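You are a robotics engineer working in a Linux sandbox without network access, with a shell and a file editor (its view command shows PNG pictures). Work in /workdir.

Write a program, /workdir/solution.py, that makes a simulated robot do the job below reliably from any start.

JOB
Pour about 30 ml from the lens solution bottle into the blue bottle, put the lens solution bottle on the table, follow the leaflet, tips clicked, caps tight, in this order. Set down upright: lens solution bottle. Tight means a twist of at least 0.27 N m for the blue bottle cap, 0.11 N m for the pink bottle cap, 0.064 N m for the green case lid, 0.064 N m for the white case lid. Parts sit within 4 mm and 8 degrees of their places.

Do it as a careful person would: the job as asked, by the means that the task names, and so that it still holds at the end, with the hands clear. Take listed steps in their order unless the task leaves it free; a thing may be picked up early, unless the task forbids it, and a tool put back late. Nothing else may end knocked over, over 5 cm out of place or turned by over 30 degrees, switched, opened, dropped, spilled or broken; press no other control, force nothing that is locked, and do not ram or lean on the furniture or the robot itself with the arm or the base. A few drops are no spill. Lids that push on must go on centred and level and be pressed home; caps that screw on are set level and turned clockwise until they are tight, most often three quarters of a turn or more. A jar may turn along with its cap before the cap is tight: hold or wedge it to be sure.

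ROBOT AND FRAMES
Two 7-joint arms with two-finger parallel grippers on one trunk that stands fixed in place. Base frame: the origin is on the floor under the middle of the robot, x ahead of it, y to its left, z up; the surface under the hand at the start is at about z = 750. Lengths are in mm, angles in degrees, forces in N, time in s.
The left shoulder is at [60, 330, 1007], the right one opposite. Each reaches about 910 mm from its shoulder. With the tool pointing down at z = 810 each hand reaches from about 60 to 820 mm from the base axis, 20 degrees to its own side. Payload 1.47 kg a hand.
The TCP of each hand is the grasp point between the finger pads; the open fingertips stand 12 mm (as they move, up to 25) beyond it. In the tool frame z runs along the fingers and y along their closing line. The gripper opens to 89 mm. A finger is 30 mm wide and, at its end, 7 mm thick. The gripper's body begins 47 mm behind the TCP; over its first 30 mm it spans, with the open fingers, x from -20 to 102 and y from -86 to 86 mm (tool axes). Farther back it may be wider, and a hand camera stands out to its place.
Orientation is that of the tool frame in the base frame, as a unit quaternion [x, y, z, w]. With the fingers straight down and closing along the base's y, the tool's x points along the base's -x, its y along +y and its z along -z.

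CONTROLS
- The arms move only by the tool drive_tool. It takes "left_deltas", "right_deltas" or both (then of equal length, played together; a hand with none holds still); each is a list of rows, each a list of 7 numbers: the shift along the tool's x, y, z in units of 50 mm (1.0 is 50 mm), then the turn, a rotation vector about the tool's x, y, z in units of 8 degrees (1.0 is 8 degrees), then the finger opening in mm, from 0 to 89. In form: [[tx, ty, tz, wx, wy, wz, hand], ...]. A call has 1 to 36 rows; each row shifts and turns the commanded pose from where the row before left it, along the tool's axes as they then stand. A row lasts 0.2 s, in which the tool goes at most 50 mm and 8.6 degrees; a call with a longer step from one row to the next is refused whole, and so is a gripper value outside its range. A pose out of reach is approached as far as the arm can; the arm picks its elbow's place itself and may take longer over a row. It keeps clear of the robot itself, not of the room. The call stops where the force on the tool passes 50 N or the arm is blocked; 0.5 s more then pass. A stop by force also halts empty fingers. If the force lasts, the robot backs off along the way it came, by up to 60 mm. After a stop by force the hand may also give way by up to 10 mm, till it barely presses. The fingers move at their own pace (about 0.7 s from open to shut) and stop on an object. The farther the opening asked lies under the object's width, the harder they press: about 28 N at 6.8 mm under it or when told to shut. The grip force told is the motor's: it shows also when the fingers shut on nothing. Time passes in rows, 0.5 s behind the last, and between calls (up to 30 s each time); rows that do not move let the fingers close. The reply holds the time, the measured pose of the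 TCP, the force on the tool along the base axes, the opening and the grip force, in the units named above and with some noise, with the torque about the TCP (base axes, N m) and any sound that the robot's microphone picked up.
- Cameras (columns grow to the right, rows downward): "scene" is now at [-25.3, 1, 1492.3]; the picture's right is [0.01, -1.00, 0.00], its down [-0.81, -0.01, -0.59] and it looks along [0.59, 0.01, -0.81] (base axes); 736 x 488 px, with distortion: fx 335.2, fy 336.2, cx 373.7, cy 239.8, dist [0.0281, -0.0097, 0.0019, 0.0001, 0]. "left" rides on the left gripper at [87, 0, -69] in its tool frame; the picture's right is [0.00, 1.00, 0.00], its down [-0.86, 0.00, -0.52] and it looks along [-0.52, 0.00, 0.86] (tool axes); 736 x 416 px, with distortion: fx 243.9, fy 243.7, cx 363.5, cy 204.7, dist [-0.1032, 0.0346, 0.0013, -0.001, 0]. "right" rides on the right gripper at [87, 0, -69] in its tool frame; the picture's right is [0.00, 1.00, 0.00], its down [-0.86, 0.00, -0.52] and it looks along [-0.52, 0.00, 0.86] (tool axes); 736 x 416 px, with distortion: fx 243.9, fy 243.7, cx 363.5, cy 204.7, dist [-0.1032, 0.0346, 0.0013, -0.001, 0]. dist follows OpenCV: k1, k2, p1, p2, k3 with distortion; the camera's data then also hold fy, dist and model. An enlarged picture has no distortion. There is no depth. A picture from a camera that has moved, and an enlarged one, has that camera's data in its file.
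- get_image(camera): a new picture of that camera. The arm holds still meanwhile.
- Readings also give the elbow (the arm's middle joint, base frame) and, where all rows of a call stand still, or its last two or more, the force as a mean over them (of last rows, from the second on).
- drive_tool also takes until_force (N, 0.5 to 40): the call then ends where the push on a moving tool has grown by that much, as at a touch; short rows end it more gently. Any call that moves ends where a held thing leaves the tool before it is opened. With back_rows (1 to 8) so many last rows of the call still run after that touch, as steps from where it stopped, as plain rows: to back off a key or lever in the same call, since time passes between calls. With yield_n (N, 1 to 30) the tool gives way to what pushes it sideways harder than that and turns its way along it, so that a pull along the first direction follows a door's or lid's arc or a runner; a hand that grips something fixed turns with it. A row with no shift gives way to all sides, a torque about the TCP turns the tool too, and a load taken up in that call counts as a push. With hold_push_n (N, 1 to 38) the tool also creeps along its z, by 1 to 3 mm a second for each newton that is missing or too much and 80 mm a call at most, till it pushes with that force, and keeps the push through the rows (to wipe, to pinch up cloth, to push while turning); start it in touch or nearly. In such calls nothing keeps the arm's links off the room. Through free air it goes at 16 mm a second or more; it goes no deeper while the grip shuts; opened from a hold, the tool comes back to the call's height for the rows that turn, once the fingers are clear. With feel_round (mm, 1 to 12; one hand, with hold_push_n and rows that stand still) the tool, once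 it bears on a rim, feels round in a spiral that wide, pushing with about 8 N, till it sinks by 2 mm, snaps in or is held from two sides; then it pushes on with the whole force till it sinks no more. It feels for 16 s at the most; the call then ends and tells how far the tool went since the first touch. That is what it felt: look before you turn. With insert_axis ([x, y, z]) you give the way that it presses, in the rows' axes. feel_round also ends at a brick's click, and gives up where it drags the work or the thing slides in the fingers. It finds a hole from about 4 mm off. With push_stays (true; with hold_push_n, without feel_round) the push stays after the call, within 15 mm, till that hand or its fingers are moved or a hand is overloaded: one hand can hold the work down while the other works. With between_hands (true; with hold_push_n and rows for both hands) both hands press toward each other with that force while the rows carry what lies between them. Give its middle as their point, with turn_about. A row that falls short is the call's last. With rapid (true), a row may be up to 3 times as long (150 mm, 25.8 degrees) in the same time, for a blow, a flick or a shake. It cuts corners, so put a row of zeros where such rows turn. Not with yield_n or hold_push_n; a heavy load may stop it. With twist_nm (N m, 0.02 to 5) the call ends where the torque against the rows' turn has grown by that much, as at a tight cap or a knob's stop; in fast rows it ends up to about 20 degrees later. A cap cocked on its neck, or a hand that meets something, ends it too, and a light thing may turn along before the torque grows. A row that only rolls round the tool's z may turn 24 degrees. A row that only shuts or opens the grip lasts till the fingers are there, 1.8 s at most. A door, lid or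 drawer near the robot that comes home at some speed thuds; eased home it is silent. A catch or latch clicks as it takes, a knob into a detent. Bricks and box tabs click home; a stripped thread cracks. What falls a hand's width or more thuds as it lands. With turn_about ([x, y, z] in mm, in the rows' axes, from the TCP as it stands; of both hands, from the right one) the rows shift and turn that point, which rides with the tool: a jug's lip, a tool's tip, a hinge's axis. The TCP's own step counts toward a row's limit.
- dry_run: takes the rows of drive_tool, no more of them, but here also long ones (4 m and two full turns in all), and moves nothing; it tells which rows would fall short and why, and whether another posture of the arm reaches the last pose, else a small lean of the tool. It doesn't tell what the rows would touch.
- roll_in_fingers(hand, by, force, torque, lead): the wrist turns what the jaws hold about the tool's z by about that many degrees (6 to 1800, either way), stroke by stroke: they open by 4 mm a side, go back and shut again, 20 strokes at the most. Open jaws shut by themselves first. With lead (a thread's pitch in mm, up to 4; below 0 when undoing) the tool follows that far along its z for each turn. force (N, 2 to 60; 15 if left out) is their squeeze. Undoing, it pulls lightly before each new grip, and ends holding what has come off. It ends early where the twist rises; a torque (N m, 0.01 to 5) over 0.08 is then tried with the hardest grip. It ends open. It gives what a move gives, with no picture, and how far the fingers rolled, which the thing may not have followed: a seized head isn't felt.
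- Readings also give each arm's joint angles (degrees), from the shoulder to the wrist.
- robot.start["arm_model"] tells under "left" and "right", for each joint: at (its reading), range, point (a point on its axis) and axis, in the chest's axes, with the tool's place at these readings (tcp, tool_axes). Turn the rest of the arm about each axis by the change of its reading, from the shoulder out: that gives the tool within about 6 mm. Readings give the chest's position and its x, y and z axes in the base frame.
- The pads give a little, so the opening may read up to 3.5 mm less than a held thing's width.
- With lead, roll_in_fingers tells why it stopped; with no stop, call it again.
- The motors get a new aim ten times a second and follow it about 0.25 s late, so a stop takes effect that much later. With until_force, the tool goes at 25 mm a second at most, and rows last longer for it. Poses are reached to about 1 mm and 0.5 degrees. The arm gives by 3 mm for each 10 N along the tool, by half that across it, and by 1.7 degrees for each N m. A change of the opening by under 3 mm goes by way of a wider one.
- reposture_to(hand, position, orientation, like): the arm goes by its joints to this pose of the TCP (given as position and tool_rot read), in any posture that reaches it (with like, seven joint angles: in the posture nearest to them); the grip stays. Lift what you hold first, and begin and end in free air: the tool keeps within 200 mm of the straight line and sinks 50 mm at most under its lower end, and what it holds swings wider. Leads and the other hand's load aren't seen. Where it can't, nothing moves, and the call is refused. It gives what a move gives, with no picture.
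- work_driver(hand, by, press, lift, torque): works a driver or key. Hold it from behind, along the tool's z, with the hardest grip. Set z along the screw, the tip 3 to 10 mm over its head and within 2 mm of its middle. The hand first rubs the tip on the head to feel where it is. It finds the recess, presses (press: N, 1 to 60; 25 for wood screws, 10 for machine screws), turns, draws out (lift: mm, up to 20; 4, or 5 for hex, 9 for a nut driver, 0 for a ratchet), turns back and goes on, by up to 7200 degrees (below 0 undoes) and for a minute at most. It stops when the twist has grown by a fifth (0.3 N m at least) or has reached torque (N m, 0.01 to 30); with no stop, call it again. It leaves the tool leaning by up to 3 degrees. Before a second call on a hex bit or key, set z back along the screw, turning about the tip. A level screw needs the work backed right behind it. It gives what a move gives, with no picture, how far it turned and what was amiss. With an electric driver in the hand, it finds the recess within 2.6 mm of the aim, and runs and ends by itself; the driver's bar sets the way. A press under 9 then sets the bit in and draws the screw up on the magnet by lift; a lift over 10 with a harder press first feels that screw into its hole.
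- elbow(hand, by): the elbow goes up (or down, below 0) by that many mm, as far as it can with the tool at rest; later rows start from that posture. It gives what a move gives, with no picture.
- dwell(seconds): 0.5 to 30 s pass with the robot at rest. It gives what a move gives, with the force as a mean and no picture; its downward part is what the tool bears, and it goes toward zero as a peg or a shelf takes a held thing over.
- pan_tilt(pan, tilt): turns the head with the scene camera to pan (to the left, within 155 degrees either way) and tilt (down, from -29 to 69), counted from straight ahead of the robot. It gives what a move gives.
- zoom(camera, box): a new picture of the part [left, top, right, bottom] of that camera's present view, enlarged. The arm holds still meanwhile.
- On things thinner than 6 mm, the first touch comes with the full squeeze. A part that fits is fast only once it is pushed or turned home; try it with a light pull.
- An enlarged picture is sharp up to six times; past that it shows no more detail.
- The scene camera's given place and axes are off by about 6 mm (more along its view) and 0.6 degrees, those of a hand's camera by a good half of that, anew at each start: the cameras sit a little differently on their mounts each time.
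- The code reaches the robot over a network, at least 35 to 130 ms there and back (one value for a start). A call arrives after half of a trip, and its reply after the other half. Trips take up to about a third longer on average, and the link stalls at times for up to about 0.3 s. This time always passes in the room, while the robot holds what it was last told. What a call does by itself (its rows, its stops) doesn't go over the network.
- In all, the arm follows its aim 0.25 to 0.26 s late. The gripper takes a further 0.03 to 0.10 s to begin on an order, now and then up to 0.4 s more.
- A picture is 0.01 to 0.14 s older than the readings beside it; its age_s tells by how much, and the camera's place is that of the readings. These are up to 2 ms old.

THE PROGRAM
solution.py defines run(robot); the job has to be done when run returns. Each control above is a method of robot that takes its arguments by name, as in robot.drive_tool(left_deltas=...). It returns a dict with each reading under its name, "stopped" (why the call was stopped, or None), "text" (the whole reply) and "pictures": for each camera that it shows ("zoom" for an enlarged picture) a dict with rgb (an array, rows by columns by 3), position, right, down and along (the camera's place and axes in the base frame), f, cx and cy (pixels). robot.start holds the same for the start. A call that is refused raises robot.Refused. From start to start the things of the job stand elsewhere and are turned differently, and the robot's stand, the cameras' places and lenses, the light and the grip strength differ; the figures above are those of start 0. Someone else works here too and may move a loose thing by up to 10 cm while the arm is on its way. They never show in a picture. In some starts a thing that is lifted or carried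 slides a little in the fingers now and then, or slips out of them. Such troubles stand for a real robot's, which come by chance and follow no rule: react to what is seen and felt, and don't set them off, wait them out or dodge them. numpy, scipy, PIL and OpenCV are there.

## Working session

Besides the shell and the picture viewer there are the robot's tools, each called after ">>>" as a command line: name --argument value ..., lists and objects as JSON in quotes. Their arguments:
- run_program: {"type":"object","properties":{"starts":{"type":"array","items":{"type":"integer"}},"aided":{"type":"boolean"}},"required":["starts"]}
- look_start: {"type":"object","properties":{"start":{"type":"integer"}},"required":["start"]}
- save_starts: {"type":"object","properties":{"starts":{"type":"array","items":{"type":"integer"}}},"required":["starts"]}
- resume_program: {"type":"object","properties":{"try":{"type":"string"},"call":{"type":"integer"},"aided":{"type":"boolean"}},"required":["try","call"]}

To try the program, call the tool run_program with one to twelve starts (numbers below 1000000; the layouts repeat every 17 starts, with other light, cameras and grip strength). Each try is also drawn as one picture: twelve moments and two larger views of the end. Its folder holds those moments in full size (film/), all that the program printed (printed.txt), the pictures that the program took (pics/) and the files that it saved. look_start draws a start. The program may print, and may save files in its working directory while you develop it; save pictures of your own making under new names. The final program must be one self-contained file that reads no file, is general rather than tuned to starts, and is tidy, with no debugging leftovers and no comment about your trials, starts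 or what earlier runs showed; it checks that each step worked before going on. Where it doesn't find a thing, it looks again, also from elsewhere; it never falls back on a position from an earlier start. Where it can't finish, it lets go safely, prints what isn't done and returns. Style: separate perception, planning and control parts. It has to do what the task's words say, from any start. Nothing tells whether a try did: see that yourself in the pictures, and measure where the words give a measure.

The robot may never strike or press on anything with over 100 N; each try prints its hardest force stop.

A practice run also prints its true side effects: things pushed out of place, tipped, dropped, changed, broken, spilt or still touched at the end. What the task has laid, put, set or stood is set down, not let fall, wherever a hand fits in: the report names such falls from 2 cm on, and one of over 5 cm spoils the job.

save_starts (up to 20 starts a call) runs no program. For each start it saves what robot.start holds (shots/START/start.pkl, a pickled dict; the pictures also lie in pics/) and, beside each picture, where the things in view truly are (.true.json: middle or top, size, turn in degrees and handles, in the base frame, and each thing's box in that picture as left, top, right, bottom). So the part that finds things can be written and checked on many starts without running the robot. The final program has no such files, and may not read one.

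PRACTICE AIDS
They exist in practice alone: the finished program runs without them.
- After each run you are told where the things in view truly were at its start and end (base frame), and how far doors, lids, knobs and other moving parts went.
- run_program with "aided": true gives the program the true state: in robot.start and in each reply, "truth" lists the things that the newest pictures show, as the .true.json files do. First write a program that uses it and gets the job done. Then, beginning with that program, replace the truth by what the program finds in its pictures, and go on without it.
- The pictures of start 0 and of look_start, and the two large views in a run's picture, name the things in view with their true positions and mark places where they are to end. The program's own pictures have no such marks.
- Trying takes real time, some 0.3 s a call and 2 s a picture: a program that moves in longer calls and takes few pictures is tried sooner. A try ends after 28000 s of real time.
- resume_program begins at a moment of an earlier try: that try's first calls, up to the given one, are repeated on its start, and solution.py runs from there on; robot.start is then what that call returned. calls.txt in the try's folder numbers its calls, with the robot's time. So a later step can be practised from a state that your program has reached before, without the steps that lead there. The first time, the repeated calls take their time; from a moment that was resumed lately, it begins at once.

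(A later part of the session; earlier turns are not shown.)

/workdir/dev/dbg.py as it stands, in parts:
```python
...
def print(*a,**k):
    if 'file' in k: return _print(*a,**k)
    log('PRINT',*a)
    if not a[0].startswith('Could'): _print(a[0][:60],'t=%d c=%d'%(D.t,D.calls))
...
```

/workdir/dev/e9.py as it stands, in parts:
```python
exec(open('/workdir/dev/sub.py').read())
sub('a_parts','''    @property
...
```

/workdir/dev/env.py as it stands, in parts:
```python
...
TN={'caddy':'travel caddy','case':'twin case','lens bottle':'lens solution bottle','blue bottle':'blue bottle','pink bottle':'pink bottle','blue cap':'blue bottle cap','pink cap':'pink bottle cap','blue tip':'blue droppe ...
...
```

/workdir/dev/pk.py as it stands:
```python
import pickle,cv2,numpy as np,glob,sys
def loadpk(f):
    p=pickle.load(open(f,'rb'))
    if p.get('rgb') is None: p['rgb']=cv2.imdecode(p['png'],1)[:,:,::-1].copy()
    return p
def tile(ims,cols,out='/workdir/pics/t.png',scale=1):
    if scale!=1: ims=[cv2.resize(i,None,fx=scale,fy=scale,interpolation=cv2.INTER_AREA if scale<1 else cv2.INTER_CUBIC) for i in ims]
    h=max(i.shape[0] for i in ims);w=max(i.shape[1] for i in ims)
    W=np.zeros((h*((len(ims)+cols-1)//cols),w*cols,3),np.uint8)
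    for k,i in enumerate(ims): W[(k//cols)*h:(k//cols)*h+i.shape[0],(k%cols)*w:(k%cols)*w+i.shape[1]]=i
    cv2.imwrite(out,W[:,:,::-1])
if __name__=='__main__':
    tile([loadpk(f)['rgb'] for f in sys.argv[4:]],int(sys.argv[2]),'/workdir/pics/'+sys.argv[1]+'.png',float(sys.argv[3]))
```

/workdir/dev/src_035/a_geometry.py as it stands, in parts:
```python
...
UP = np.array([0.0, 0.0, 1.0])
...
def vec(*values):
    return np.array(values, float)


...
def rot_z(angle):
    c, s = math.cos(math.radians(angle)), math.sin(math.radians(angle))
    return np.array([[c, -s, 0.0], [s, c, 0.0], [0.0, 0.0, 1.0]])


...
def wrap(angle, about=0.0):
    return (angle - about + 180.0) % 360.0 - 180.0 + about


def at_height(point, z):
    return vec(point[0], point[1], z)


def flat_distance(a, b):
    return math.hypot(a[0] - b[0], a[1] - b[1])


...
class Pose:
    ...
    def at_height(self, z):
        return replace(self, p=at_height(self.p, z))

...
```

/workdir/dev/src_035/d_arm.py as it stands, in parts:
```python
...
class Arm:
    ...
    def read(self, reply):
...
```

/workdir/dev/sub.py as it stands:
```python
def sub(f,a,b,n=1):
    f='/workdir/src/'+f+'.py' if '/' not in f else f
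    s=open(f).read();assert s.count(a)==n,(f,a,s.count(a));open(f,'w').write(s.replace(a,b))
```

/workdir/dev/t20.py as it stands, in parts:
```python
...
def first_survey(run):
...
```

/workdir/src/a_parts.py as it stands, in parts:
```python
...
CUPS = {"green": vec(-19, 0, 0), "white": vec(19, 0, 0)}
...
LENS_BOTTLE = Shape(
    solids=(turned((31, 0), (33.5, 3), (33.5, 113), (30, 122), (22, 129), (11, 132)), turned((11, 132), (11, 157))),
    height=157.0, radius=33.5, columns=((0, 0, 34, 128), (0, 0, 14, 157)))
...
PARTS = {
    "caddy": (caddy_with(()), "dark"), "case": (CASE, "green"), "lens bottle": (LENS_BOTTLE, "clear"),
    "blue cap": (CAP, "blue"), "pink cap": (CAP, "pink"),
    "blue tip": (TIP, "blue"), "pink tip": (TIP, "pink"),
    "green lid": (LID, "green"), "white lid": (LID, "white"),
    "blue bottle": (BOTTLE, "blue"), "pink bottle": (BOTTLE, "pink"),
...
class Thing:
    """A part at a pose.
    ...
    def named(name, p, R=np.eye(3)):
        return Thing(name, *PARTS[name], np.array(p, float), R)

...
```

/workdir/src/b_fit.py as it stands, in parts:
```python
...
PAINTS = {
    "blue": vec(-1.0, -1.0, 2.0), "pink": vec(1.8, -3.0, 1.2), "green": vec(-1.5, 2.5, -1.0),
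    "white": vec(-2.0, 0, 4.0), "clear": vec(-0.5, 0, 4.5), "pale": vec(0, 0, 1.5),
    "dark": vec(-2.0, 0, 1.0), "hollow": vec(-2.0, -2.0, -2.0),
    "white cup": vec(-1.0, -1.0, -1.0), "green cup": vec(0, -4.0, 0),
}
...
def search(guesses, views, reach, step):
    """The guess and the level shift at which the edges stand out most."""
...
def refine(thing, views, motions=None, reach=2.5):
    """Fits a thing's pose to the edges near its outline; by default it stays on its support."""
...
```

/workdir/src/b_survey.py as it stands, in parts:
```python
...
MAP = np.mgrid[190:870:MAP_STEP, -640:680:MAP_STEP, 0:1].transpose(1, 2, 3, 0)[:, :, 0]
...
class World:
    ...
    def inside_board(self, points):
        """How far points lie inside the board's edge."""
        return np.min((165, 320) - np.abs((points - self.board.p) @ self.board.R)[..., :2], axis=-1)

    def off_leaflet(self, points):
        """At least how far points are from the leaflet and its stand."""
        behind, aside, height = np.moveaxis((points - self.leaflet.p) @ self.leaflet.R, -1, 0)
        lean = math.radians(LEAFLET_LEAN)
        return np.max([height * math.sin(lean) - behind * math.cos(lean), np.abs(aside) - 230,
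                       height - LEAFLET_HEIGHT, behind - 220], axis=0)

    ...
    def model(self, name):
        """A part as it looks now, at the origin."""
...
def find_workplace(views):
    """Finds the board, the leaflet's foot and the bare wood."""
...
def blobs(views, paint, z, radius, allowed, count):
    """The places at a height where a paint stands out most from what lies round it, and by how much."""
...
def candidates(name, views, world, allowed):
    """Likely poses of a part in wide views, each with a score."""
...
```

View /workdir/runs/042_start25/film.png

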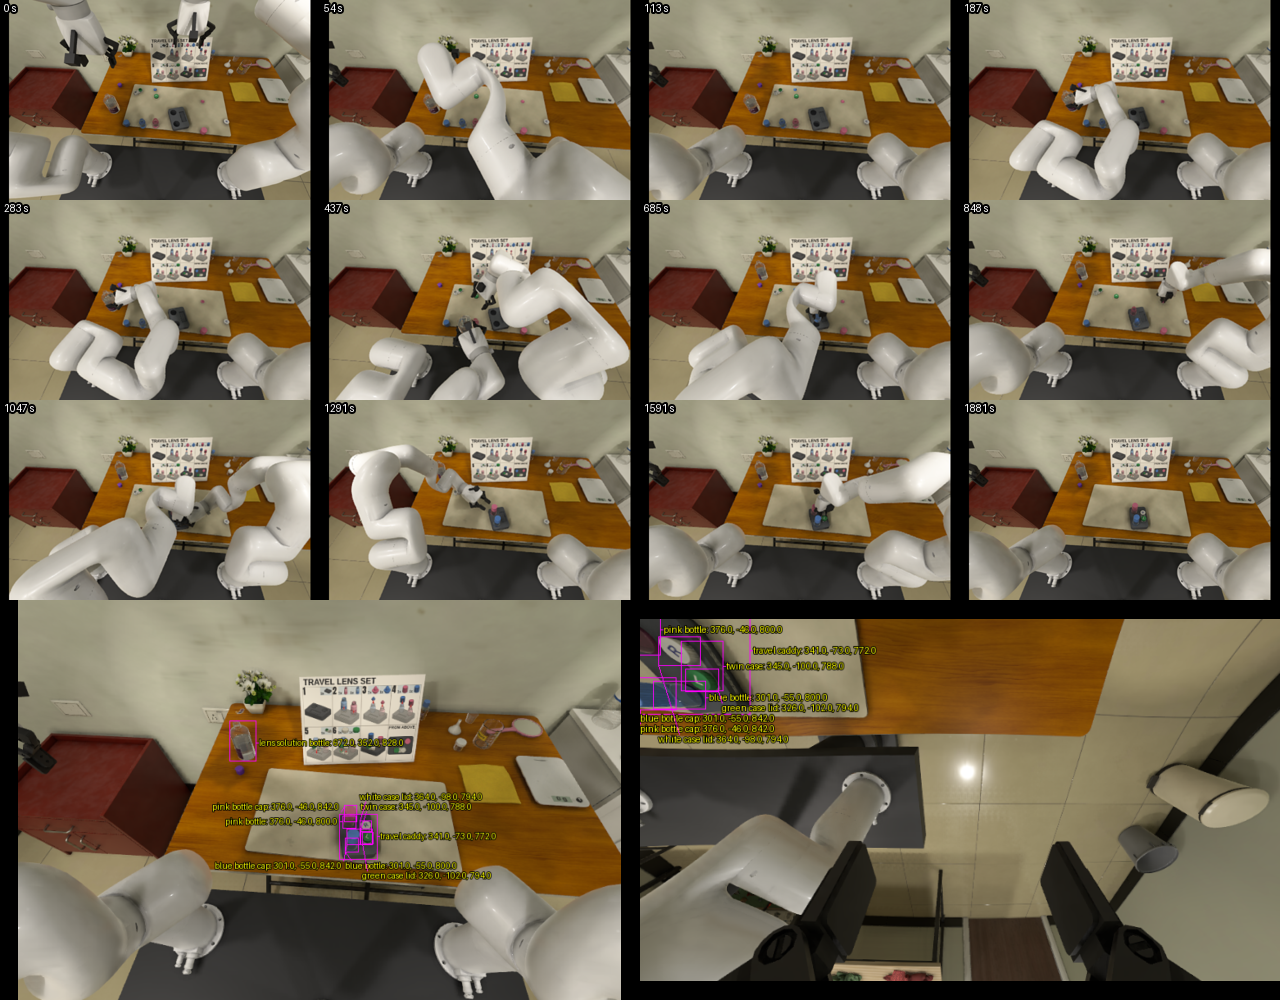

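```bash
cd /workdir; grep -h "see caddy\|cal " runs/042_start*/log.txt | awk '{for(i=1;i<=NF;i++) if($i ~ /^m[0-9]/) printf "%s ",substr($i,2)}' | fold -w 200; echo; grep -B2 -A1 "SETBACK" runs/042_start16/log.txt runs/042_start19/log.txt runs/042_start20/log.txt runs/042_start25/log.txt -h | grep -v PRINT | cut -c1-200; grep -c veto runs/042*/log.txt; grep veto runs/042_start25/log.txt | sed 's/.*(row [0-9]*: //' | cut -c1-40 | sort | uniq -c | sort -rn | head -5
```

```text
0.92 0.91 1.00 0.92 0.91 0.97 0.89 1.00 0.91 1.00 0.87 0.91 0.87 0.90 0.91 0.29 0.86 0.32 0.83 0.93 0.90 0.95 0.27 0.89 0.83 0.98 0.96 0.92 0.93 0.89 0.91 0.88 0.98 0.87 0.85 0.90 0.89 0.97 0.86 0.96 
0.65 0.59 0.92 0.95 0.88 0.91 0.92 0.94 0.94 0.89 0.89 0.87 0.87 0.94 0.69 0.71 0.90 0.92 0.99 0.99 1.00 0.79 0.68 0.92 0.91 0.90 0.85 0.75 0.73 0.69 0.91 0.94 0.96 0.92 0.95 0.89 0.86 0.92 0.90 0.97 
0.89 1.00 0.85 0.97 
1553 c1227  v151 see green lid m1.00 at [256.39 -27.95 794.75] err [0.39 0.05 0.75] lean 0/0 moved 1.3
1566 c1236  v152 see caddy m0.29 at [295.6  -46.32 772.12] err [12.6   0.68  0.12] lean 0/0 yaw 3.8 moved 12.0
1566 c1236    SETBACK in locate the caddy is not where it was
--
1809 c1405  v167 see white lid m0.97 at [255.49 -68.12 794.81] err [-0.51 -1.12  0.81] lean 0/0 moved 1.3
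1823 c1414  v168 see caddy m0.32 at [285.67 -44.94 772.  ] err [2.67 3.06 0.  ] lean 0/0 yaw -6.7 moved 3.7
1823 c1414    SETBACK in locate the caddy is not where it was
--
 154 c102 take lens bottle left h80 t70 cost 0.1
 166 c106  v17 see lens bottle m0.78 at [446.98 423.5  828.5 ] err [-0.02  0.5   0.5 ] lean 0/0 moved 5.8
 166 c106    SETBACK in check_way there is no room for the left hand
--
 560 c334   grip 35.7 25.6 [-0.14 -0.1  -0.09]
 567 c342  v78 see caddy m0.27 at [372.   -17.31 772.  ] err [-11.    -6.31   0.  ] lean 0/0 yaw -135.7 moved 5.5
 567 c342    SETBACK in locate the caddy is not where it was
--
 732 c460  v100 see blue tip m0.94 at [363.68 -52.85 843.  ] err [-0.32  0.15  0.  ] lean 0/0 moved 0.7
 743 c464 STEP seat the pink tip
 743 c464    SETBACK in start_course no arm has a clear way
--
   0 c0 STEP find the parts
  62 c39 survey caddy 15/0.18 blue tip 9/0.31 white lid 6/0.36 pink tip 5/0.42 blue cap 9/0.25 lens bottle 10/0.34 green lid 5/0.39 pink cap 1/0.48 blue bottle 3/0.41 case 8/0.27 pink bottle 5/0.28 68
 111 c67    SETBACK in calibrate_camera the views of the caddy do not agree
 169 c104 survey caddy 14/0.17 blue tip 7/0.29 white lid 5/0.35 pink tip 4/0.41 blue cap 4/0.31 lens bottle 5/0.30 green lid 5/0.42 pink cap 4/0.41 blue bottle 2/0.45 case 7/0.26 pink bottle 4/0.29 68
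 218 c132    SETBACK in calibrate_camera the views of the caddy do not agree
--
 179 c876   veto right hand would fall short: row 8 (row 8: the arm would meet the other arm; short by 63.0 mm and 0.0 degrees; no clear 
 179 c877   veto right hand would fall short: row 9 (row 9: the arm would meet the other arm; short by 61.0 mm and 0.0 degrees; no clear 
 179 c877    SETBACK in start_course no arm has a clear way
--
1612 c1804  v136 see white lid m0.97 at [363.38 -96.48 797.  ] err [ 0.38 -0.48  0.  ] lean 0/0 moved 0.6
1616 c1806   touch True short [ 0.52 -1.22  4.47] F [0.3 0.3 0.1]
1619 c1808    SETBACK in screw the fingers met something at the white lid
runs/042_start10/log.txt:4
runs/042_start13/log.txt:0
runs/042_start16/log.txt:93
runs/042_start19/log.txt:0
runs/042_start20/log.txt:0
runs/042_start23/log.txt:0
runs/042_start24/log.txt:12
runs/042_start25/log.txt:869
runs/042_start26/log.txt:0
runs/042_start28/log.txt:0
runs/042_start29/log.txt:0
runs/042_start3/log.txt:0
    868 the arm would meet the other arm; short 
      1 the arm would meet the robot's body; sho
```

```bash
cd /workdir; python3 dev/vw.py 2 042_16:152:caddy 042_16:168:caddy 042_19:78:caddy 042_20:2:caddy; sed -n '/^def locate(/,/^def right_way/p' src/b_survey.py; sed -n '/^def unobstructed/,/^def /p' src/b_survey.py src/b_fit.py | head -30; grep -n "v7[5-8] \|SETB\|grip\|take" runs/042_start19/log.txt | sed -n 8,24p | cut -c1-170
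```

```text
def locate(thing, views, reach):
    """A part close to where it is expected, fitted to near views."""
    turns = (0,) if thing.shape.round and thing.lean < 5 else (-8, -4, 0, 4, 8) if reach > 5 else (0,)
    coarse = search([thing.moved(0, turn * UP) for turn in turns], views, reach, 1.0 if reach < 10 else 1.5)
    return refine(coarse, views)


def right_way_up(thing, views):
def unobstructed(view, thing, others):
    """The view without the things that may hide a part of this one."""
    reach = np.linalg.norm(thing.middle - view.eye)
    return view.without([other for other in others if other.top[2] > thing.p[2] + 9 and other.name != "caddy"
                         and np.linalg.norm(other.top - view.eye) < reach + 0.5 * thing.shape.radius])


def locate(thing, views, reach):
76: 552 c329  v75 see blue bottle m0.74 at [ 300.78 -110.77  796.  ] err [-0.22  0.23  0.  ] lean 0/0 moved 1.3
78: 558 c333  v76 see blue bottle m0.80 at [ 301.1  -110.97  796.  ] err [0.1  0.03 0.  ] lean 0/0 moved 0.4
79: 560 c334   grip 35.7 25.6 [-0.14 -0.1  -0.09]
80: 567 c342  v78 see caddy m0.27 at [372.   -17.31 772.  ] err [-11.    -6.31   0.  ] lean 0/0 yaw -135.7 moved 5.5
81: 567 c342    SETBACK in locate the caddy is not where it was
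88: 601 c365 take blue bottle left h30 t0 cost 0.1
92: 617 c376   grip 35.5 25.7 [-0.03 -0.13  0.08]
100: 647 c396 take pink bottle right h0 t0 cost 0.0
104: 662 c406   grip 35.6 26.2 [ 0.03 -0.28  0.07]
112: 696 c430 take blue tip right h0 t0 cost 0.2
116: 710 c439   grip 12.0 26.4 [0.2  0.2  0.11]
125: 743 c464    SETBACK in start_course no arm has a clear way
128: 801 c504 take pink tip left h-200 t0 cost 1.2
132: 824 c513   grip 12.1 25.8 [-0.03 -0.12  0.16]
141: 861 c540 take blue cap left h-0 t0 cost 0.1
145: 877 c552   grip 32.5 25.4 [ 0.27 -0.18 -0.14]
153: 907 c575 take pink cap right h0 t0 cost 0.1Traceback (most recent call last):
  File "/workdir/dev/vw.py", line 24, in <module>
    ts=[v.things[x.replace('_',' ')] for x in nm if x!='fit']
        ~~~~~~~~^^^^^^^^^^^^^^^^^^^^
KeyError: 'caddy'
```

View /workdir/pics/t.png

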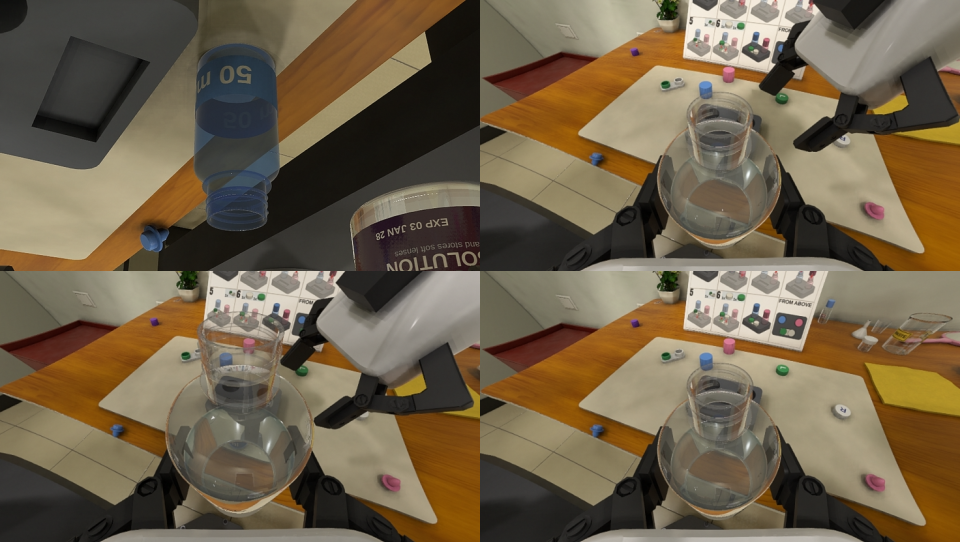

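```bash
cd /workdir; python3 dev/vw.py 3 042_16:152:caddy 042_16:168:caddy 042_19:78:caddy 042_19:71:blue_bottle 042_20:7:caddy 042_20:2; sed -n 55,75p runs/042_start19/log.txt | cut -c1-230;  sed -n 82,87p runs/042_start19/log.txt | cut -c1-230
```

```text
 444 c262 FILLED 29.1
 461 c267 STEP stand the lens bottle on the table
 461 c267 put_down lens bottle
 462 c269  v64 load lens bottle True m0.77 [ 0.35 -0.    1.  ] true [-0.18  0.34 -0.57] lean 0/0 w 65.9
 472 c273   touch True short [-0.45  0.47 26.7 ] F [ 0.6  0.3 -0.3]
 477 c277  v65 see lens bottle m0.70 at [651.39 383.53 828.5 ] err [0.39 0.53 0.5 ] lean 0/0 moved 2.3
 486 c280 STEP seat the blue bottle
 486 c282 take blue bottle left h-0 t0 cost 0.0
 492 c286  v66 see blue bottle m0.65 at [365.1  107.17 796.  ] err [-1.9   0.17  0.  ] lean 0/0 moved 1.7
 497 c288   touch False short [1.   0.13 0.15] F [-0.5  0.  -0.1]
 498 c290  v67 see blue bottle m0.79 at [367.37 107.37 796.  ] err [0.37 0.37 0.  ] lean 0/0 moved 2.3
 500 c292   grip 36.0 25.6 [ 0.01 -0.01  0.21]
 510 c300  v69 see caddy m0.95 at [383.01 -11.7  772.  ] err [ 0.01 -0.7   0.  ] lean 0/0 yaw 0.0 moved 0.5
 510 c301  v70 load blue bottle False m0.48/0.81 s-1.6 true [-0.03 -0.01 -0.49] lean 0/1 w 36.0
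 510 c301 PRINT Could not seat the blue bottle at attempt 1: the blue bottle has shifted in the fingers
 521 c310 survey caddy 18/0.19 blue cap 1/0.62 white lid 1/1.00 blue tip 1/0.81 pink cap 1/0.71 green lid 1/0.72 pink tip 0/1.00 case 1/0.56 pink bottle 0/0.60 lens bottle 1/0.70 66
 521 c310 put_down blue bottle
 521 c311  v73 load blue bottle True m0.49/0.81 s-1.6 true [-0.03 -0.01  1.13] lean 0/1 w 36.0
 531 c315   touch True short [-0.3   0.14 26.72] F [ 0.1 -0.8  0.1]
 536 c319  v74 see blue bottle m0.71 at [ 299.86 -109.84  796.  ] err [-1.14  1.16  0.  ] lean 0/0 moved 2.8
 544 c325 take blue bottle right h-30 t0 cost 0.1
 567 c342 PRINT Could not seat the blue bottle at attempt 2: the caddy is not where it was
 578 c351 survey caddy 0/0.73 blue cap 1/0.76 white lid 2/0.94 blue tip 2/0.65 pink cap 1/0.71 green lid 1/0.61 pink tip 403/0.65 case 1/0.35 pink bottle 0/0.60 lens bottle 1/0.71 66
 578 c351 put_down blue bottle
 578 c352  v81 load blue bottle True m0.69/0.77 s0.0 true [-0.75 -0.48 -0.6 ] lean 0/1 w 35.2
 588 c356   touch True short [ 1.14 -0.53 25.  ] F [ 0.2 -0.6  0.2]
 593 c360  v82 see blue bottle m0.77 at [318.74 112.27 796.  ] err [-0.26  0.27  0.  ] lean 0/0 moved 0.8
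```

View /workdir/pics/t.png

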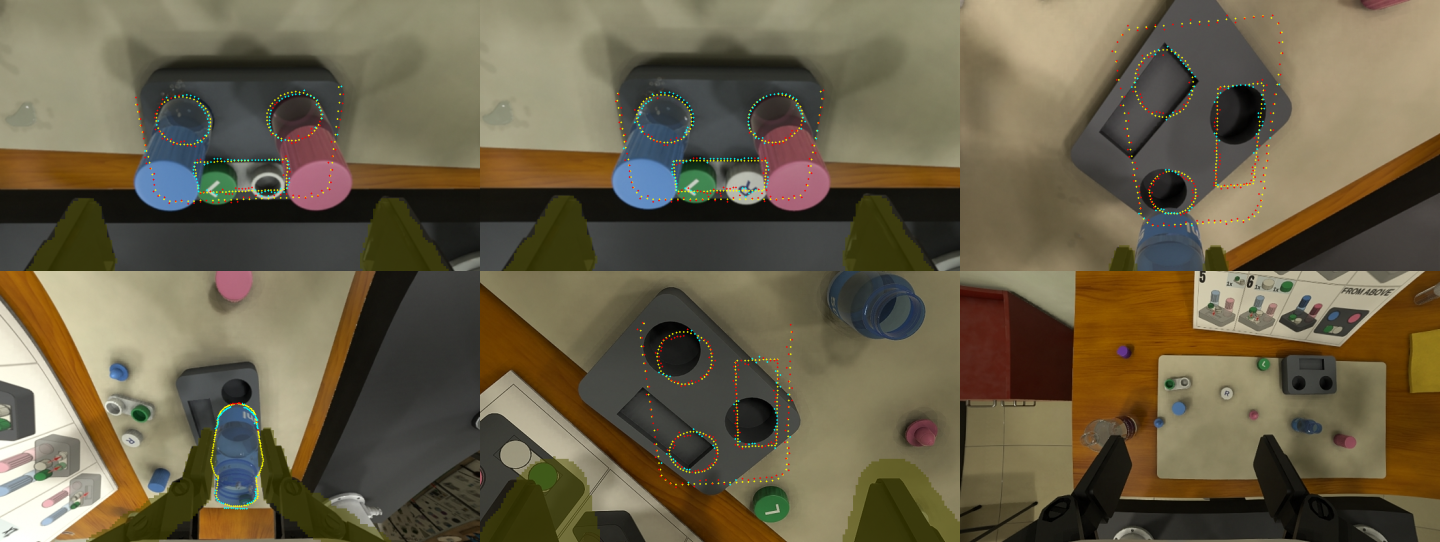

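```bash
cd /workdir; sed -n '/^class World/,/^def board_colour/p' src/b_survey.py | head -80; sed -n '/^def candidates/,/^def unobstructed/p' src/b_survey.py; sed -n '/^def own_edges/,$p' src/b_fit.py
```

```text
class World:
    """The board, the leaflet behind it, the bare table top, other people's clutter and the parts last seen.

    seated: the names of the parts that sit in the caddy and go where it goes, in the order of their seating.
    attempt: how often the present step has failed, which makes the plans vary.
    """
    board: Thing
    leaflet: Thing
    on_table: np.ndarray = None
    wood: np.ndarray = None
    covered: np.ndarray = None
    clutter: list = field(default_factory=list)
    things: dict = field(default_factory=dict)
    seated: list = field(default_factory=list)
    attempt: int = 0

    @property
    def table_height(self):
        return self.board.p[2] - BOARD_THICKNESS

    def inside_board(self, points):
        """How far points lie inside the board's edge."""
        return np.min((165, 320) - np.abs((points - self.board.p) @ self.board.R)[..., :2], axis=-1)

    def off_leaflet(self, points):
        """At least how far points are from the leaflet and its stand."""
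        behind, aside, height = np.moveaxis((points - self.leaflet.p) @ self.leaflet.R, -1, 0)
        lean = math.radians(LEAFLET_LEAN)
        return np.max([height * math.sin(lean) - behind * math.cos(lean), np.abs(aside) - 230,
                       height - LEAFLET_HEIGHT, behind - 220], axis=0)

    def support(self, points, margin=0.0):
        return np.where(self.inside_board(points) > -margin, self.board.p[2], self.table_height)

    def others(self, *names):
        return [thing for name, thing in self.things.items() if name not in names]

    def room_round(self, points, *ignored):
        """How far points are from the nearest part."""
        columns = np.array([column for thing in self.others(*ignored) for column in thing.columns] + [(0, 0, 0, 0)])
        return (np.linalg.norm(points[..., None, :2] - columns[:, :2], axis=-1) - columns[:, 2]).min(axis=-1)

    def model(self, name):
        """A part as it looks now, at the origin."""
        thing = Thing.named(name, np.zeros(3))
        if name != "caddy" or not self.seated:
            return thing
        caddy = self.things[name]
        cargo = tuple(self.things[seated].seen_from(caddy.p, caddy.R) for seated in self.seated)
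        return replace(thing, shape=caddy.shape, cargo=cargo)

    def in_its_seat(self, name):
        seat, thing = SEATS[name], self.model(name)
        base = self.things[seat.base]
        return replace(thing, p=base.at(seat.place), R=rot_z(base.yaw), match=1.0,
                       sunk=0.0 if thing.shape in (CAP, LID) else seat.depth)

    def update(self, thing):
        """Notes where a part is; the caddy takes its contents along."""
        self.things[thing.name] = replace(thing, cargo=())
        for name in self.seated if thing.name == "caddy" else ():
            seated = self.in_its_seat(name)
            self.things[name] = replace(seated, p=at_height(seated.p, self.things[name].p[2]))
        return thing

    def doubt(self, name):
        """Notes that a part was not seen at its place; if it was seated, the caddy may have gone."""
        for doubted in {name, "caddy" if name in self.seated else name}:
            self.things[doubted] = replace(self.things[doubted], match=0.0)

    def note_seated(self, name, seated=True):
        if seated:
            self.things[name] = self.in_its_seat(name)
            self.seated.append(name)
        else:
            self.seated.remove(name)
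            del self.things[name]
        self.things["caddy"] = replace(self.things["caddy"], shape=caddy_with(self.seated))


def candidates(name, views, world, allowed):
    """Likely poses of a part in wide views, each with a score."""
    shape, paint = PARTS[name]
    allowed = allowed & (world.inside_board(MAP) > (-330 if shape is LENS_BOTTLE else -150))
    radius = {"caddy": 48.0, "case": 12.0}.get(name, shape.radius)
    places = blobs(views, paint, world.board.p[2] + min(shape.height / 2, 20), radius, allowed, 6 if shape.round else 3)
    reach, step = max(10.0, 0.55 * radius, 0.2 * shape.height), 2.0 + radius / 40
    if world.model(name).cargo:
        places, reach, step = places[:2], shape.radius, 4.0
    found = [(search(upright_guesses(name, place, world), views, reach, step), strength) for place, strength in places]
    if shape.rests and all(thing.match < 0.6 for thing, _ in found):
        lying = [(search(lying_guesses(name, place, world), views, reach, step), strength) for place, strength in places[:3]]
        found += [(replace(thing, match=thing.match - 0.1), strength) for thing, strength in lying]
    return [(thing.match + 0.2 * strength, thing) for thing, strength in found if thing.match > 0.3]


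def find_parts(names, views, world):
    """Puts the named parts into the world where wide views show them; what is not seen stays where it was."""
    allowed = world.on_table & (world.off_leaflet(MAP + world.table_height * UP) > 10)
    carried = world.seated if "caddy" in names else ()
    scored = [(0.55 if thing.match else 0.0, thing) for thing in world.others() if thing.name in names]
    free = allowed & (world.room_round(MAP, *names, *carried) > 4)
    for name in names:
        scored += candidates(name, views, world, free)
    missing = set(names)
    for _, thing in sorted(scored, key=lambda entry: (entry[1].name != "caddy", -entry[0])):
        ignored = (*missing, *carried) if "caddy" in missing else missing
        if thing.name in missing and world.room_round(thing.middle, *ignored) > 0.5 * min(thing.shape.radius, 18):
            missing.remove(thing.name)
            old = world.things.get(thing.name)
            in_place = old and old.match and flat_distance(old.middle, thing.middle) < 10
            if thing is not old and not (in_place and abs(old.lean - thing.lean) > 20):
                world.update(refine(thing, views, reach=4))
    for name in missing - {"caddy"}:
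        world.things.pop(name, None)


def free_spots(world, near, radius, on_board, *ignored):
    """Places where a thing of this radius has room to stand, those nearest to a wished place first."""
    if on_board:
        room = world.inside_board(MAP)
    else:
        room = MAP_STEP * ndimage.distance_transform_edt(world.wood & (world.inside_board(MAP) < 0))
    spots = MAP[::4, ::4][room[::4, ::4] > radius]
    spots = spots[world.room_round(spots, *ignored) > radius + 12]
    order = np.argsort(np.linalg.norm((spots - near)[:, :2], axis=1))
    return [at_height(spot, world.support(spot)) for spot in spots[order]]


def unobstructed(view, thing, others):
def own_edges(thing, eye, density):
    shape = thing.shape
    spacing = shape.radius / 14 / density
    if shape is LEAFLET_FOOT:
        points = thing.at(np.linspace((0, -205, 0), (0, 205, 0), 42))
        return [(points, np.tile(-thing.R[:, 0], (len(points), 1)), thing.paint)]
    edges = []
    if shape.solids and shape is not CASE and (thing.paint != "white" or thing.lean > 45):
        points, normals = silhouette([thing.at(solid) for solid in shape.solids], eye, spacing)
        keep = (points - thing.p) @ thing.R[:, 2] > (shape.height if thing.name == "caddy" else thing.sunk) - 1
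        edges.append((points[keep], normals[keep], thing.paint))
    if thing.lean <= 45:
        for loop, paint in shape.marks:
            if paint or thing.paint == "white":
                edges.append((*points_along(thing.at(loop), eye, min(spacing, 2.5 / density)), paint or "white"))
    return edges


def clear_of(columns, points, eye):
    """Which points an eye above them sees past some upright cylinders (x, y, radius, top)."""
    columns = np.reshape(columns, (-1, 4))
    sight, to_axis = (eye - points)[:, None], columns[:, :2] - points[:, None, :2]
    to_top = (columns[:, 3] - points[:, 2:]) / sight[..., 2]
    nearest = np.clip(np.sum(sight[..., :2] * to_axis, axis=-1) / np.sum(sight[..., :2] ** 2, axis=-1), 0, to_top)
    gaps = np.linalg.norm(to_axis - nearest[..., None] * sight[..., :2], axis=-1) - columns[:, 2]
    return np.all((to_top <= 0) | (gaps > 2.0), axis=1)


def edges_of(thing, view, density=1.0):
    """The edges that a thing and its cargo would show: (points, outward normals, paint inside)."""
    cargo = {part: part.columns for part in (part.carried(thing.p, thing.R) for part in thing.cargo)}
    edges = []
    for part in (thing, *cargo):
        columns = [column for other in cargo if other is not part for column in cargo[other]]
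        for points, normals, paint in own_edges(part, view.eye, density if part is thing else 0.4 * density):
            clear = clear_of(columns, points, view.eye) if columns else slice(None)
            edges.append((points[clear], normals[clear], paint))
    return [edge for edge in edges if len(edge[0])]


def square_grid(reach, step):
    line = np.arange(-math.floor(reach / step), math.floor(reach / step) + 1) * step
    grid = np.array([(x, y, 0.0) for x in line for y in line])
    return grid[np.linalg.norm(grid, axis=1) <= reach]


def search(guesses, views, reach, step):
    """The guess and the level shift at which the edges stand out most."""
    shifts = square_grid(reach, step)
    best, best_score = guesses[0], -np.inf
    for guess in guesses:
        total, seen, count = np.zeros(len(shifts)), np.zeros(len(shifts)), 0
        for view in views:
            gap = max(0.8 * step, 1.2 * view.pixel_size(guess.middle))
            for points, normals, paint in edges_of(guess, view, 0.5):
                placed = points + shifts[:, None]
                steps = view.sample(placed - gap * normals, paint) - view.sample(placed + gap * normals, paint)
                total += np.nansum(np.clip(steps, -0.2, 0.6), axis=1)
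                seen += np.isfinite(steps).sum(axis=1)
                count += len(points)
        scores = total / (seen + 0.25 * count + 1)
        if scores.max() > best_score:
            best, best_score = guess.moved(shifts[scores.argmax()]), scores.max()
    return replace(best, match=best_score / 0.48)


def measure_edges(thing, view, reach):
    """Points and normals of the edges in view, how far out each really lies, and how clear it is."""
    pixel = view.pixel_size(thing.middle)
    step = max(0.5 * pixel, 0.1)
    half = max(2, round(max(0.35, 1.3 * pixel) / step))
    span = math.ceil(max(reach, 2 * pixel) / step) + half + 1
    offsets = np.arange(-span, span + 1) * step
    found = [(np.zeros((0, 3)), np.zeros((0, 3)), np.zeros(0), np.zeros(0))]
    for points, normals, paint in edges_of(thing, view):
        profiles = view.sample(points[:, None] + offsets[:, None] * normals[:, None], paint)
        known = np.isfinite(profiles).all(axis=1)
        kernel = np.concatenate([np.ones(half), [0], -np.ones(half)]) / half
        steps = ndimage.correlate1d(profiles[known], kernel, axis=1, mode="nearest")
        nearness = np.exp(-0.5 * (offsets / offsets[-1]) ** 2) * (np.abs(offsets) < offsets[-half - 1])
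        peak = np.clip((steps * nearness).argmax(axis=1), 1, len(offsets) - 2)
        before, at, after = (steps[np.arange(len(peak)), peak + k] for k in (-1, 0, 1))
        fine = np.clip(0.5 * (after - before) / np.maximum(2 * at - before - after, 1e-6), -1, 1)
        found.append((points[known], normals[known], offsets[peak] + fine * step, np.clip(at / 0.3, 0, 1)))
    return [np.concatenate(column) for column in zip(*found)]


def robust_solve(jacobian, misses, weights, scale, spreads, so_far):
    """Least squares that ignores outliers and keeps each unknown within about its spread."""
    change = np.zeros(jacobian.shape[1])
    prior = np.diag((0.5 / np.asarray(spreads, float)) ** 2)
    for _ in range(4):
        weighted = jacobian.T * weights ** 2 / (1 + ((misses - jacobian @ change) / scale) ** 2) ** 2
        change = np.linalg.solve(weighted @ jacobian + prior, weighted @ misses - prior @ so_far)
    return change


def motion_jacobian(points, normals, pivot):
    """How edges move out with a shift (mm) and a turn about a pivot (degrees)."""
    return np.hstack([normals, np.radians(np.cross(points - pivot, normals))])


def freedoms(shifts=(), turns=(), shift_spread=20.0, turn_spread=20.0):
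    """Allowed motions, each a row of shift and turn that is scaled to its likely size."""
    rows = [[*(shift_spread * np.asarray(axis)), 0, 0, 0] for axis in shifts]
    return np.array(rows + [[0, 0, 0, *(turn_spread * np.asarray(axis))] for axis in turns], float)


def refine(thing, views, motions=None, reach=2.5):
    """Fits a thing's pose to the edges near its outline; by default it stays on its support."""
    if motions is None:
        motions = freedoms(np.eye(3)[:2], [] if thing.shape.round and thing.lean < 5 else [UP])
    so_far, match = np.zeros(len(motions)), 0.0
    for share in (1.0, 1.0, 0.6, 0.4, 0.4):
        columns = zip(*(measure_edges(thing, view, share * reach) for view in views))
        points, normals, misses, weights = (np.concatenate(column) for column in columns)
        if len(points) < 10:
            return replace(thing, match=0.0)
        close = max(0.6, 0.7 * np.mean([view.pixel_size(thing.middle) for view in views]))
        match = np.mean(weights * (np.abs(misses) < close))
        jacobian = motion_jacobian(points, normals, thing.middle) @ motions.T
        change = robust_solve(jacobian, misses, weights, max(close, 0.6 * share * reach), np.ones(len(motions)), so_far)
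        so_far += change
        thing = thing.moved(*(change @ motions).reshape(2, 3))
    return replace(thing, match=match)


def calibrate(camera, views, caddy):
    """Finds how a camera sits on its hand from views of the caddy; returns the caddy."""
    own = np.eye(6)[[0, 1, 2, 5]]
    spreads = [30, 30, 3, 30, 3, 3, 3, 0.4, 0.4, 0.4]
    found = [refine(search([caddy.moved(0, (0, 0, turn)) for turn in (-3, 0, 3)], [view], 12, 1.5), [view])
             for view in views]
    so_far = np.concatenate([np.zeros(4), camera.shift, camera.twist])
    for turn in range(6):
        rows, all_misses, all_weights = [], [], []
        for view, alone in zip(views, found):
            points, normals, misses, weights = measure_edges(caddy if turn else alone, view, 1.2)
            if not turn:
                modelled = caddy.at((points - alone.p) @ alone.R)
                misses = misses + np.sum((points - modelled) * normals, axis=1)
            by_camera = motion_jacobian(points, normals, view.eye).reshape(-1, 2, 3) @ view.given_axes.T
            rows.append(np.hstack([motion_jacobian(points, normals, caddy.middle) @ own.T, -by_camera.reshape(-1, 6)]))
            all_misses.append(misses)
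            all_weights.append(weights)
        change = robust_solve(np.vstack(rows), np.concatenate(all_misses), np.concatenate(all_weights),
                              0.5 if turn else 20.0, spreads, so_far)
        so_far += change
        caddy = caddy.moved(change[:3], change[3] * UP)
        camera.shift, camera.twist = so_far[4:7].copy(), so_far[7:].copy()
    return refine(caddy, views)
```

```bash
cd /workdir; sed -n '/^def blobs/,/^def candidates/p' src/b_survey.py | sed '/^@dataclass/,$d' | head -60; grep -n "def upright_guesses" -A10 src/b_survey.py; cat dev/t20.py | head -30; grep -h "survey" runs/04[2-4]*/log.txt | awk '{print $5}' | tr '\n' ' '
```

```text
def blobs(views, paint, z, radius, allowed, count):
    """The places at a height where a paint stands out most from what lies round it, and by how much."""
    layers = np.sort([likeness(view.sample(MAP + z * UP), paint) for view in views], axis=0)
    known = np.isfinite(layers).sum(axis=0)
    fused = np.nan_to_num(np.take_along_axis(layers, (np.maximum(known - 1, 0) // 3)[None], axis=0)[0])
    smooth = ndimage.gaussian_filter(fused, 0.4 * radius / MAP_STEP)
    ring = np.round(circle((1.5 * radius + 8) / MAP_STEP, 0, count=8)[:, :2]).astype(int)
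    around = np.sort([np.roll(smooth, step, axis=(0, 1)) for step in ring], axis=0)[-3]
    strength = np.where(allowed, smooth - around, 0.0)
    peaks = (strength > 0.08) & (strength == ndimage.maximum_filter(strength, int(2 * radius / MAP_STEP) + 1))
    return sorted(zip(MAP[peaks], strength[peaks]), key=lambda blob: -blob[1])[:count]


def upright_guesses(name, place, world):
    """The part standing with its coloured piece at a place, turned every way that matters."""
    thing = replace(world.model(name), p=at_height(place, world.support(place)))
    if thing.shape.round:
        return [thing]
    anchor = CUPS["green"] if thing.shape is CASE else np.zeros(3)
    return [replace(thing, p=thing.p - rot_z(yaw) @ anchor, R=rot_z(yaw)) for yaw in range(0, 360, 8)]


def lying_guesses(name, place, world):
    shape = PARTS[name][0]
    turns = [(rot_z(yaw) @ rot_y(tilt), height) for tilt, height in shape.rests
             for yaw in (range(0, 360, 15) if tilt < 180 else [0])]
    return [Thing.named(name, at_height(place, world.support(place) + height) - shape.height / 2 * R[:, 2], R)
            for R, height in turns]


def candidates(name, views, world, allowed):
172:def upright_guesses(name, place, world):
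173-    """The part standing with its coloured piece at a place, turned every way that matters."""
174-    thing = replace(world.model(name), p=at_height(place, world.support(place)))
175-    if thing.shape.round:
176-        return [thing]
177-    anchor = CUPS["green"] if thing.shape is CASE else np.zeros(3)
178-    return [replace(thing, p=thing.p - rot_z(yaw) @ anchor, R=rot_z(yaw)) for yaw in range(0, 360, 8)]
179-
180-
181-def lying_guesses(name, place, world):
182-    shape = PARTS[name][0]
exec(open('/workdir/dev/vw.py').read().split("if __name__")[0])
import re
def first_survey(run):
    n=[int(re.search(r'v(\d+)',f)[1]) for f in sorted(glob.glob(f'/workdir/runs/{run}/v00[1-6].pk'))]
    V=[lv(run,k) for k in n];V=[v for v in V if 'dist' in v.pk and np.any(v.pk['dist'])]
    for h in SIDE:
        own=[v for v in V if v.pk['hand']==h];c=board_colour(own)
        for v in own: v.camera.board_colour=c
    T={}
    for v in V: T.update(v.T)
    return V,T
if __name__=='__main__':
  for d in sorted(glob.glob('/workdir/runs/034*')):
    run=d.split('/')[-1];V,T=first_survey(run);W=find_workplace(V);o=[]
    allowed=W.on_table&(W.off_leaflet(MAP+W.table_height*UP)>10)
    for P in [(0,0,3),(-4,0,6)]:
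        PAINTS['white']=vec(*P)
        for v in V: v.channels={}
        for n in('white lid','case'):
            c=sorted(candidates(n,V,W,allowed),key=lambda e:-e[0]);o.append(n[:4]+' '+' '.join('%.2f@%.0f'%(s,flat_distance(t.middle,T[TN[n]]['centre'])) for s,t in c[:2]).ljust(18))
    print(run[4:].ljust(8),*o,flush=True)
1/0.57 1/0.62 2/0.64 1/0.71 1/0.58 1/0.62 1/0.75 0/0.60 1/0.71 1/0.62 2/0.30 0/0.68 6/0.42 0/0.52 0/0.61 6/0.41 0/0.79 18/0.19 0/0.73 1/0.63 15/0.18 14/0.17 5/0.42 4/0.47 2/0.49 5/0.21 1/0.82 1/0.58 5/0.39 1/0.57 2/0.35 2/0.55 4/0.63 1/0.52 2/0.58 1/0.59 
```

```bash
cd /workdir; cat > dev/t32.py <<'E'
exec(open('/workdir/dev/t20.py').read().split("if __name__=='__main__':\n  for")[0])
if __name__=='__main__':
  for d in sorted(glob.glob('/workdir/runs/042*')+glob.glob('/workdir/runs/035*')):
    run=d.split('/')[-1];V,T=first_survey(run);W=find_workplace(V)
    allowed=W.on_table&(W.off_leaflet(MAP+W.table_height*UP)>10)
    t=T['travel caddy'];c=vec(*t['centre'])
    b=blobs(V,'dark' if 'dark' in PAINTS else PARTS['caddy'][1],778,48,allowed&(W.inside_board(MAP)>-150),3)
    cs=sorted(candidates('caddy',V,W,allowed),key=lambda e:-e[0])
    true=search([Thing.named('caddy',at_height(c,758),rot_z(t['yaw']))],V,8,2)
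    print(run.ljust(12),'blob %.0f'%flat_distance(b[0][0],c),*['%.2f@%.0f/%.0f'%(x.match,flat_distance(x.p,c),wrap(x.yaw-t['yaw'])) for s,x in cs[:2]],'true %.2f'%true.match,'board z %.0f'%W.board.p[2],flush=True)
E
python3 dev/t32.py
```

```text
035_start10  blob 27 0.77@3/2 true 0.76 board z 758
035_start12  blob 22 0.78@2/2 true 0.80 board z 758
035_start13  blob 21 0.55@1/1 true 0.54 board z 758
035_start14  blob 17 0.69@2/3 true 0.73 board z 758
035_start15  blob 25 0.57@4/0 true 0.51 board z 758
035_start16  blob 24 0.63@7/0 true 0.60 board z 758
035_start17  blob 24 0.90@1/2 true 0.90 board z 758
035_start18  blob 26 0.62@3/1 true 0.73 board z 758
035_start21  blob 26 0.57@7/-3 true 0.75 board z 758
035_start22  blob 30 0.45@7/-5 0.42@6/3 true 0.52 board z 758
035_start3   blob 20 0.84@4/-3 0.36@22/141 true 0.81 board z 758
035_start7   blob 18 0.81@6/1 true 0.77 board z 758
042_start10  blob 27 0.80@2/2 true 0.77 board z 758
042_start13  blob 21 0.55@1/1 true 0.53 board z 758
042_start16  blob 24 0.61@7/0 true 0.57 board z 758
042_start19  blob 34 0.57@3/-1 true 0.58 board z 758
042_start20  blob 32 0.39@17/141 true 0.69 board z 758
042_start23  blob 18 0.59@2/-2 true 0.54 board z 758
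042_start24  blob 22 0.66@3/1 true 0.61 board z 758
042_start25  blob 24 0.55@2/1 true 0.50 board z 758
042_start26  blob 32 0.51@9/-4 true 0.68 board z 758
042_start28  blob 18 0.62@3/-1 true 0.59 board z 758
042_start29  blob 26 0.78@3/2 true 0.83 board z 758
042_start3   blob 20 0.76@1/-3 0.37@20/5 true 0.83 board z 758
```

```bash
cd /workdir; cat > /tmp/ed.py <<'E'
exec(open('/workdir/dev/sub.py').read())
sub('b_survey','''    if world.model(name).cargo:
        places, reach, step = places[:2], shape.radius, 4.0
''','''    if name == "caddy":
        places, reach, step = places[:2], shape.radius, 4.0
''')
E
python3 /tmp/ed.py; cat dev/env.py | head -5; cat > dev/t33.py <<'E'
exec(open('/workdir/dev/t20.py').read().split("if __name__=='__main__':\n  for")[0])
import time
if __name__=='__main__':
  for d in sorted(glob.glob('/workdir/runs/042*')+glob.glob('/workdir/runs/035*')):
    run=d.split('/')[-1];V,T=first_survey(run);W=find_workplace(V)
    allowed=W.on_table&(W.off_leaflet(MAP+W.table_height*UP)>10)
    t=T['travel caddy'];c=vec(*t['centre']);t0=time.time()
    cs=sorted(candidates('caddy',V,W,allowed),key=lambda e:-e[0]);t0=time.time()-t0;r=refine(cs[0][1],V,reach=4)
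    o=[]
    for name,(shape,paint) in PARTS.items():
        if name=='caddy':continue
        radius = {"caddy": 48.0, "case": 12.0}.get(name, shape.radius);q=T[TN[name]];p=vec(*q['centre'])
        if name=='case':p=p+rot_z(q['yaw'])@CUPS['green']
        b=blobs(V,paint,758+min(shape.height/2,20),radius,allowed&(W.inside_board(MAP)>(-330 if shape is LENS_BOTTLE else -150)),6)
        o.append('%2.0f'%(10*min(flat_distance(x,p) for x,_ in b)/max(10.0, 0.55 * radius, 0.2 * shape.height)))
    print(run.ljust(12),'%.1fs'%t0,*['%.2f@%.0f/%.0f'%(x.match,flat_distance(x.p,c),wrap(x.yaw-t['yaw'])) for x in [r]+[x for s,x in cs[:2]]],'|',*o,flush=True)
  print(list(PARTS))
E
python3 dev/t33.py
```

```text
import sys,glob,time,pickle;sys.path.insert(0,'/workdir/dev')
for _f in sorted(glob.glob('/workdir/src/*.py')): exec(compile(open(_f).read(),_f,'exec'))
from pk import loadpk,tile
np.set_printoptions(precision=2,suppress=True,linewidth=200)
TN={'caddy':'travel caddy','case':'twin case','lens bottle':'lens solution bottle','blue bottle':'blue bottle','pink bottle':'pink bottle','blue cap':'blue bottle cap','pink cap':'pink bottle cap','blue tip':'blue dropper tip','pink tip':'pink dropper tip','green lid':'green case lid','white lid':'white case lid'}
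035_start10  3.4s 0.56@2/0 0.80@3/2 |  2  3  1  2  7  1  3  4  9  6
035_start12  6.6s 0.62@2/-1 0.87@1/2 |  1  4  1  1  2  4  5  3  1 10
035_start13  3.4s 0.31@2/-0 0.64@4/1 |  6  5  3  7  8  3  6  3  4  4
035_start14  3.4s 0.47@3/1 0.74@5/3 |  6  4  8  4  2  6 11  4  4  5
035_start15  3.4s 0.31@6/-0 0.63@4/0 |  2  3  1  4  5  2  8  4  5  1
035_start16  6.2s 0.42@6/0 0.68@6/0 |  6  1  7  4  4  6  5  8  1  3
035_start17  3.3s 0.73@1/-0 0.92@4/2 |  6  4  1  5  2  2 11  7  3  1
035_start18  3.2s 0.55@3/-0 0.80@5/1 |  3  2  3  4  5  5  8  7  8  5
035_start21  3.2s 0.44@4/-0 0.81@1/-3 |  2  4  2  1  6  6  8  3  9  2
035_start22  6.5s 0.49@4/-1 0.60@1/3 0.59@1/3 |  2  1  3  0  2  7  5  2 10  1
035_start3   6.8s 0.61@3/-0 0.82@4/-3 0.82@4/-3 |  4  5  5  6  2  4  4  5  4  4
035_start7   3.4s 0.55@3/-0 0.84@4/1 |  4  2  3  2  6  7 10  5  3  2
042_start10  3.3s 0.57@1/0 0.80@3/2 |  2  3  1  2  7  1  3  4  9  6
042_start13  3.3s 0.30@2/-0 0.64@4/1 |  6  5  3  7  8  3  6  3  4  4
042_start16  6.2s 0.43@6/0 0.67@6/0 |  6  1  5  4  4  6  5  8  1  3
042_start19  3.3s 0.41@6/0 0.68@3/-1 |  6  3  6  4  6  6  1  7  8  4
042_start20  3.2s 0.35@4/-1 0.72@5/-3 |  9  3  9  2  7  5  6  6  4 12
042_start23  6.4s 0.46@4/0 0.62@1/-2 |  2  7  4  4  1  2  5  2  2  8
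042_start24  3.4s 0.49@2/-1 0.71@4/1 |  0  3  7  2  6 11 10  1  6  4
042_start25  6.4s 0.24@5/0 0.61@4/1 |  6  2  7  4  5  4  5  4  2  3
042_start26  3.3s 0.39@5/0 0.75@5/4 |  4  5  4  2  4  7  4  4  6  4
042_start28  3.3s 0.35@2/1 0.68@2/-1 |  3  4  8  5  4  6  8  3  6  5
042_start29  3.3s 0.55@2/0 0.87@1/2 |  1  3  1  1  2  4  6  3  1 10
042_start3   6.3s 0.63@4/-0 0.84@4/-3 0.84@4/-3 |  4  5  5  6  2  4  4  5  4  4
['caddy', 'case', 'lens bottle', 'blue cap', 'pink cap', 'blue tip', 'pink tip', 'green lid', 'white lid', 'blue bottle', 'pink bottle']
```

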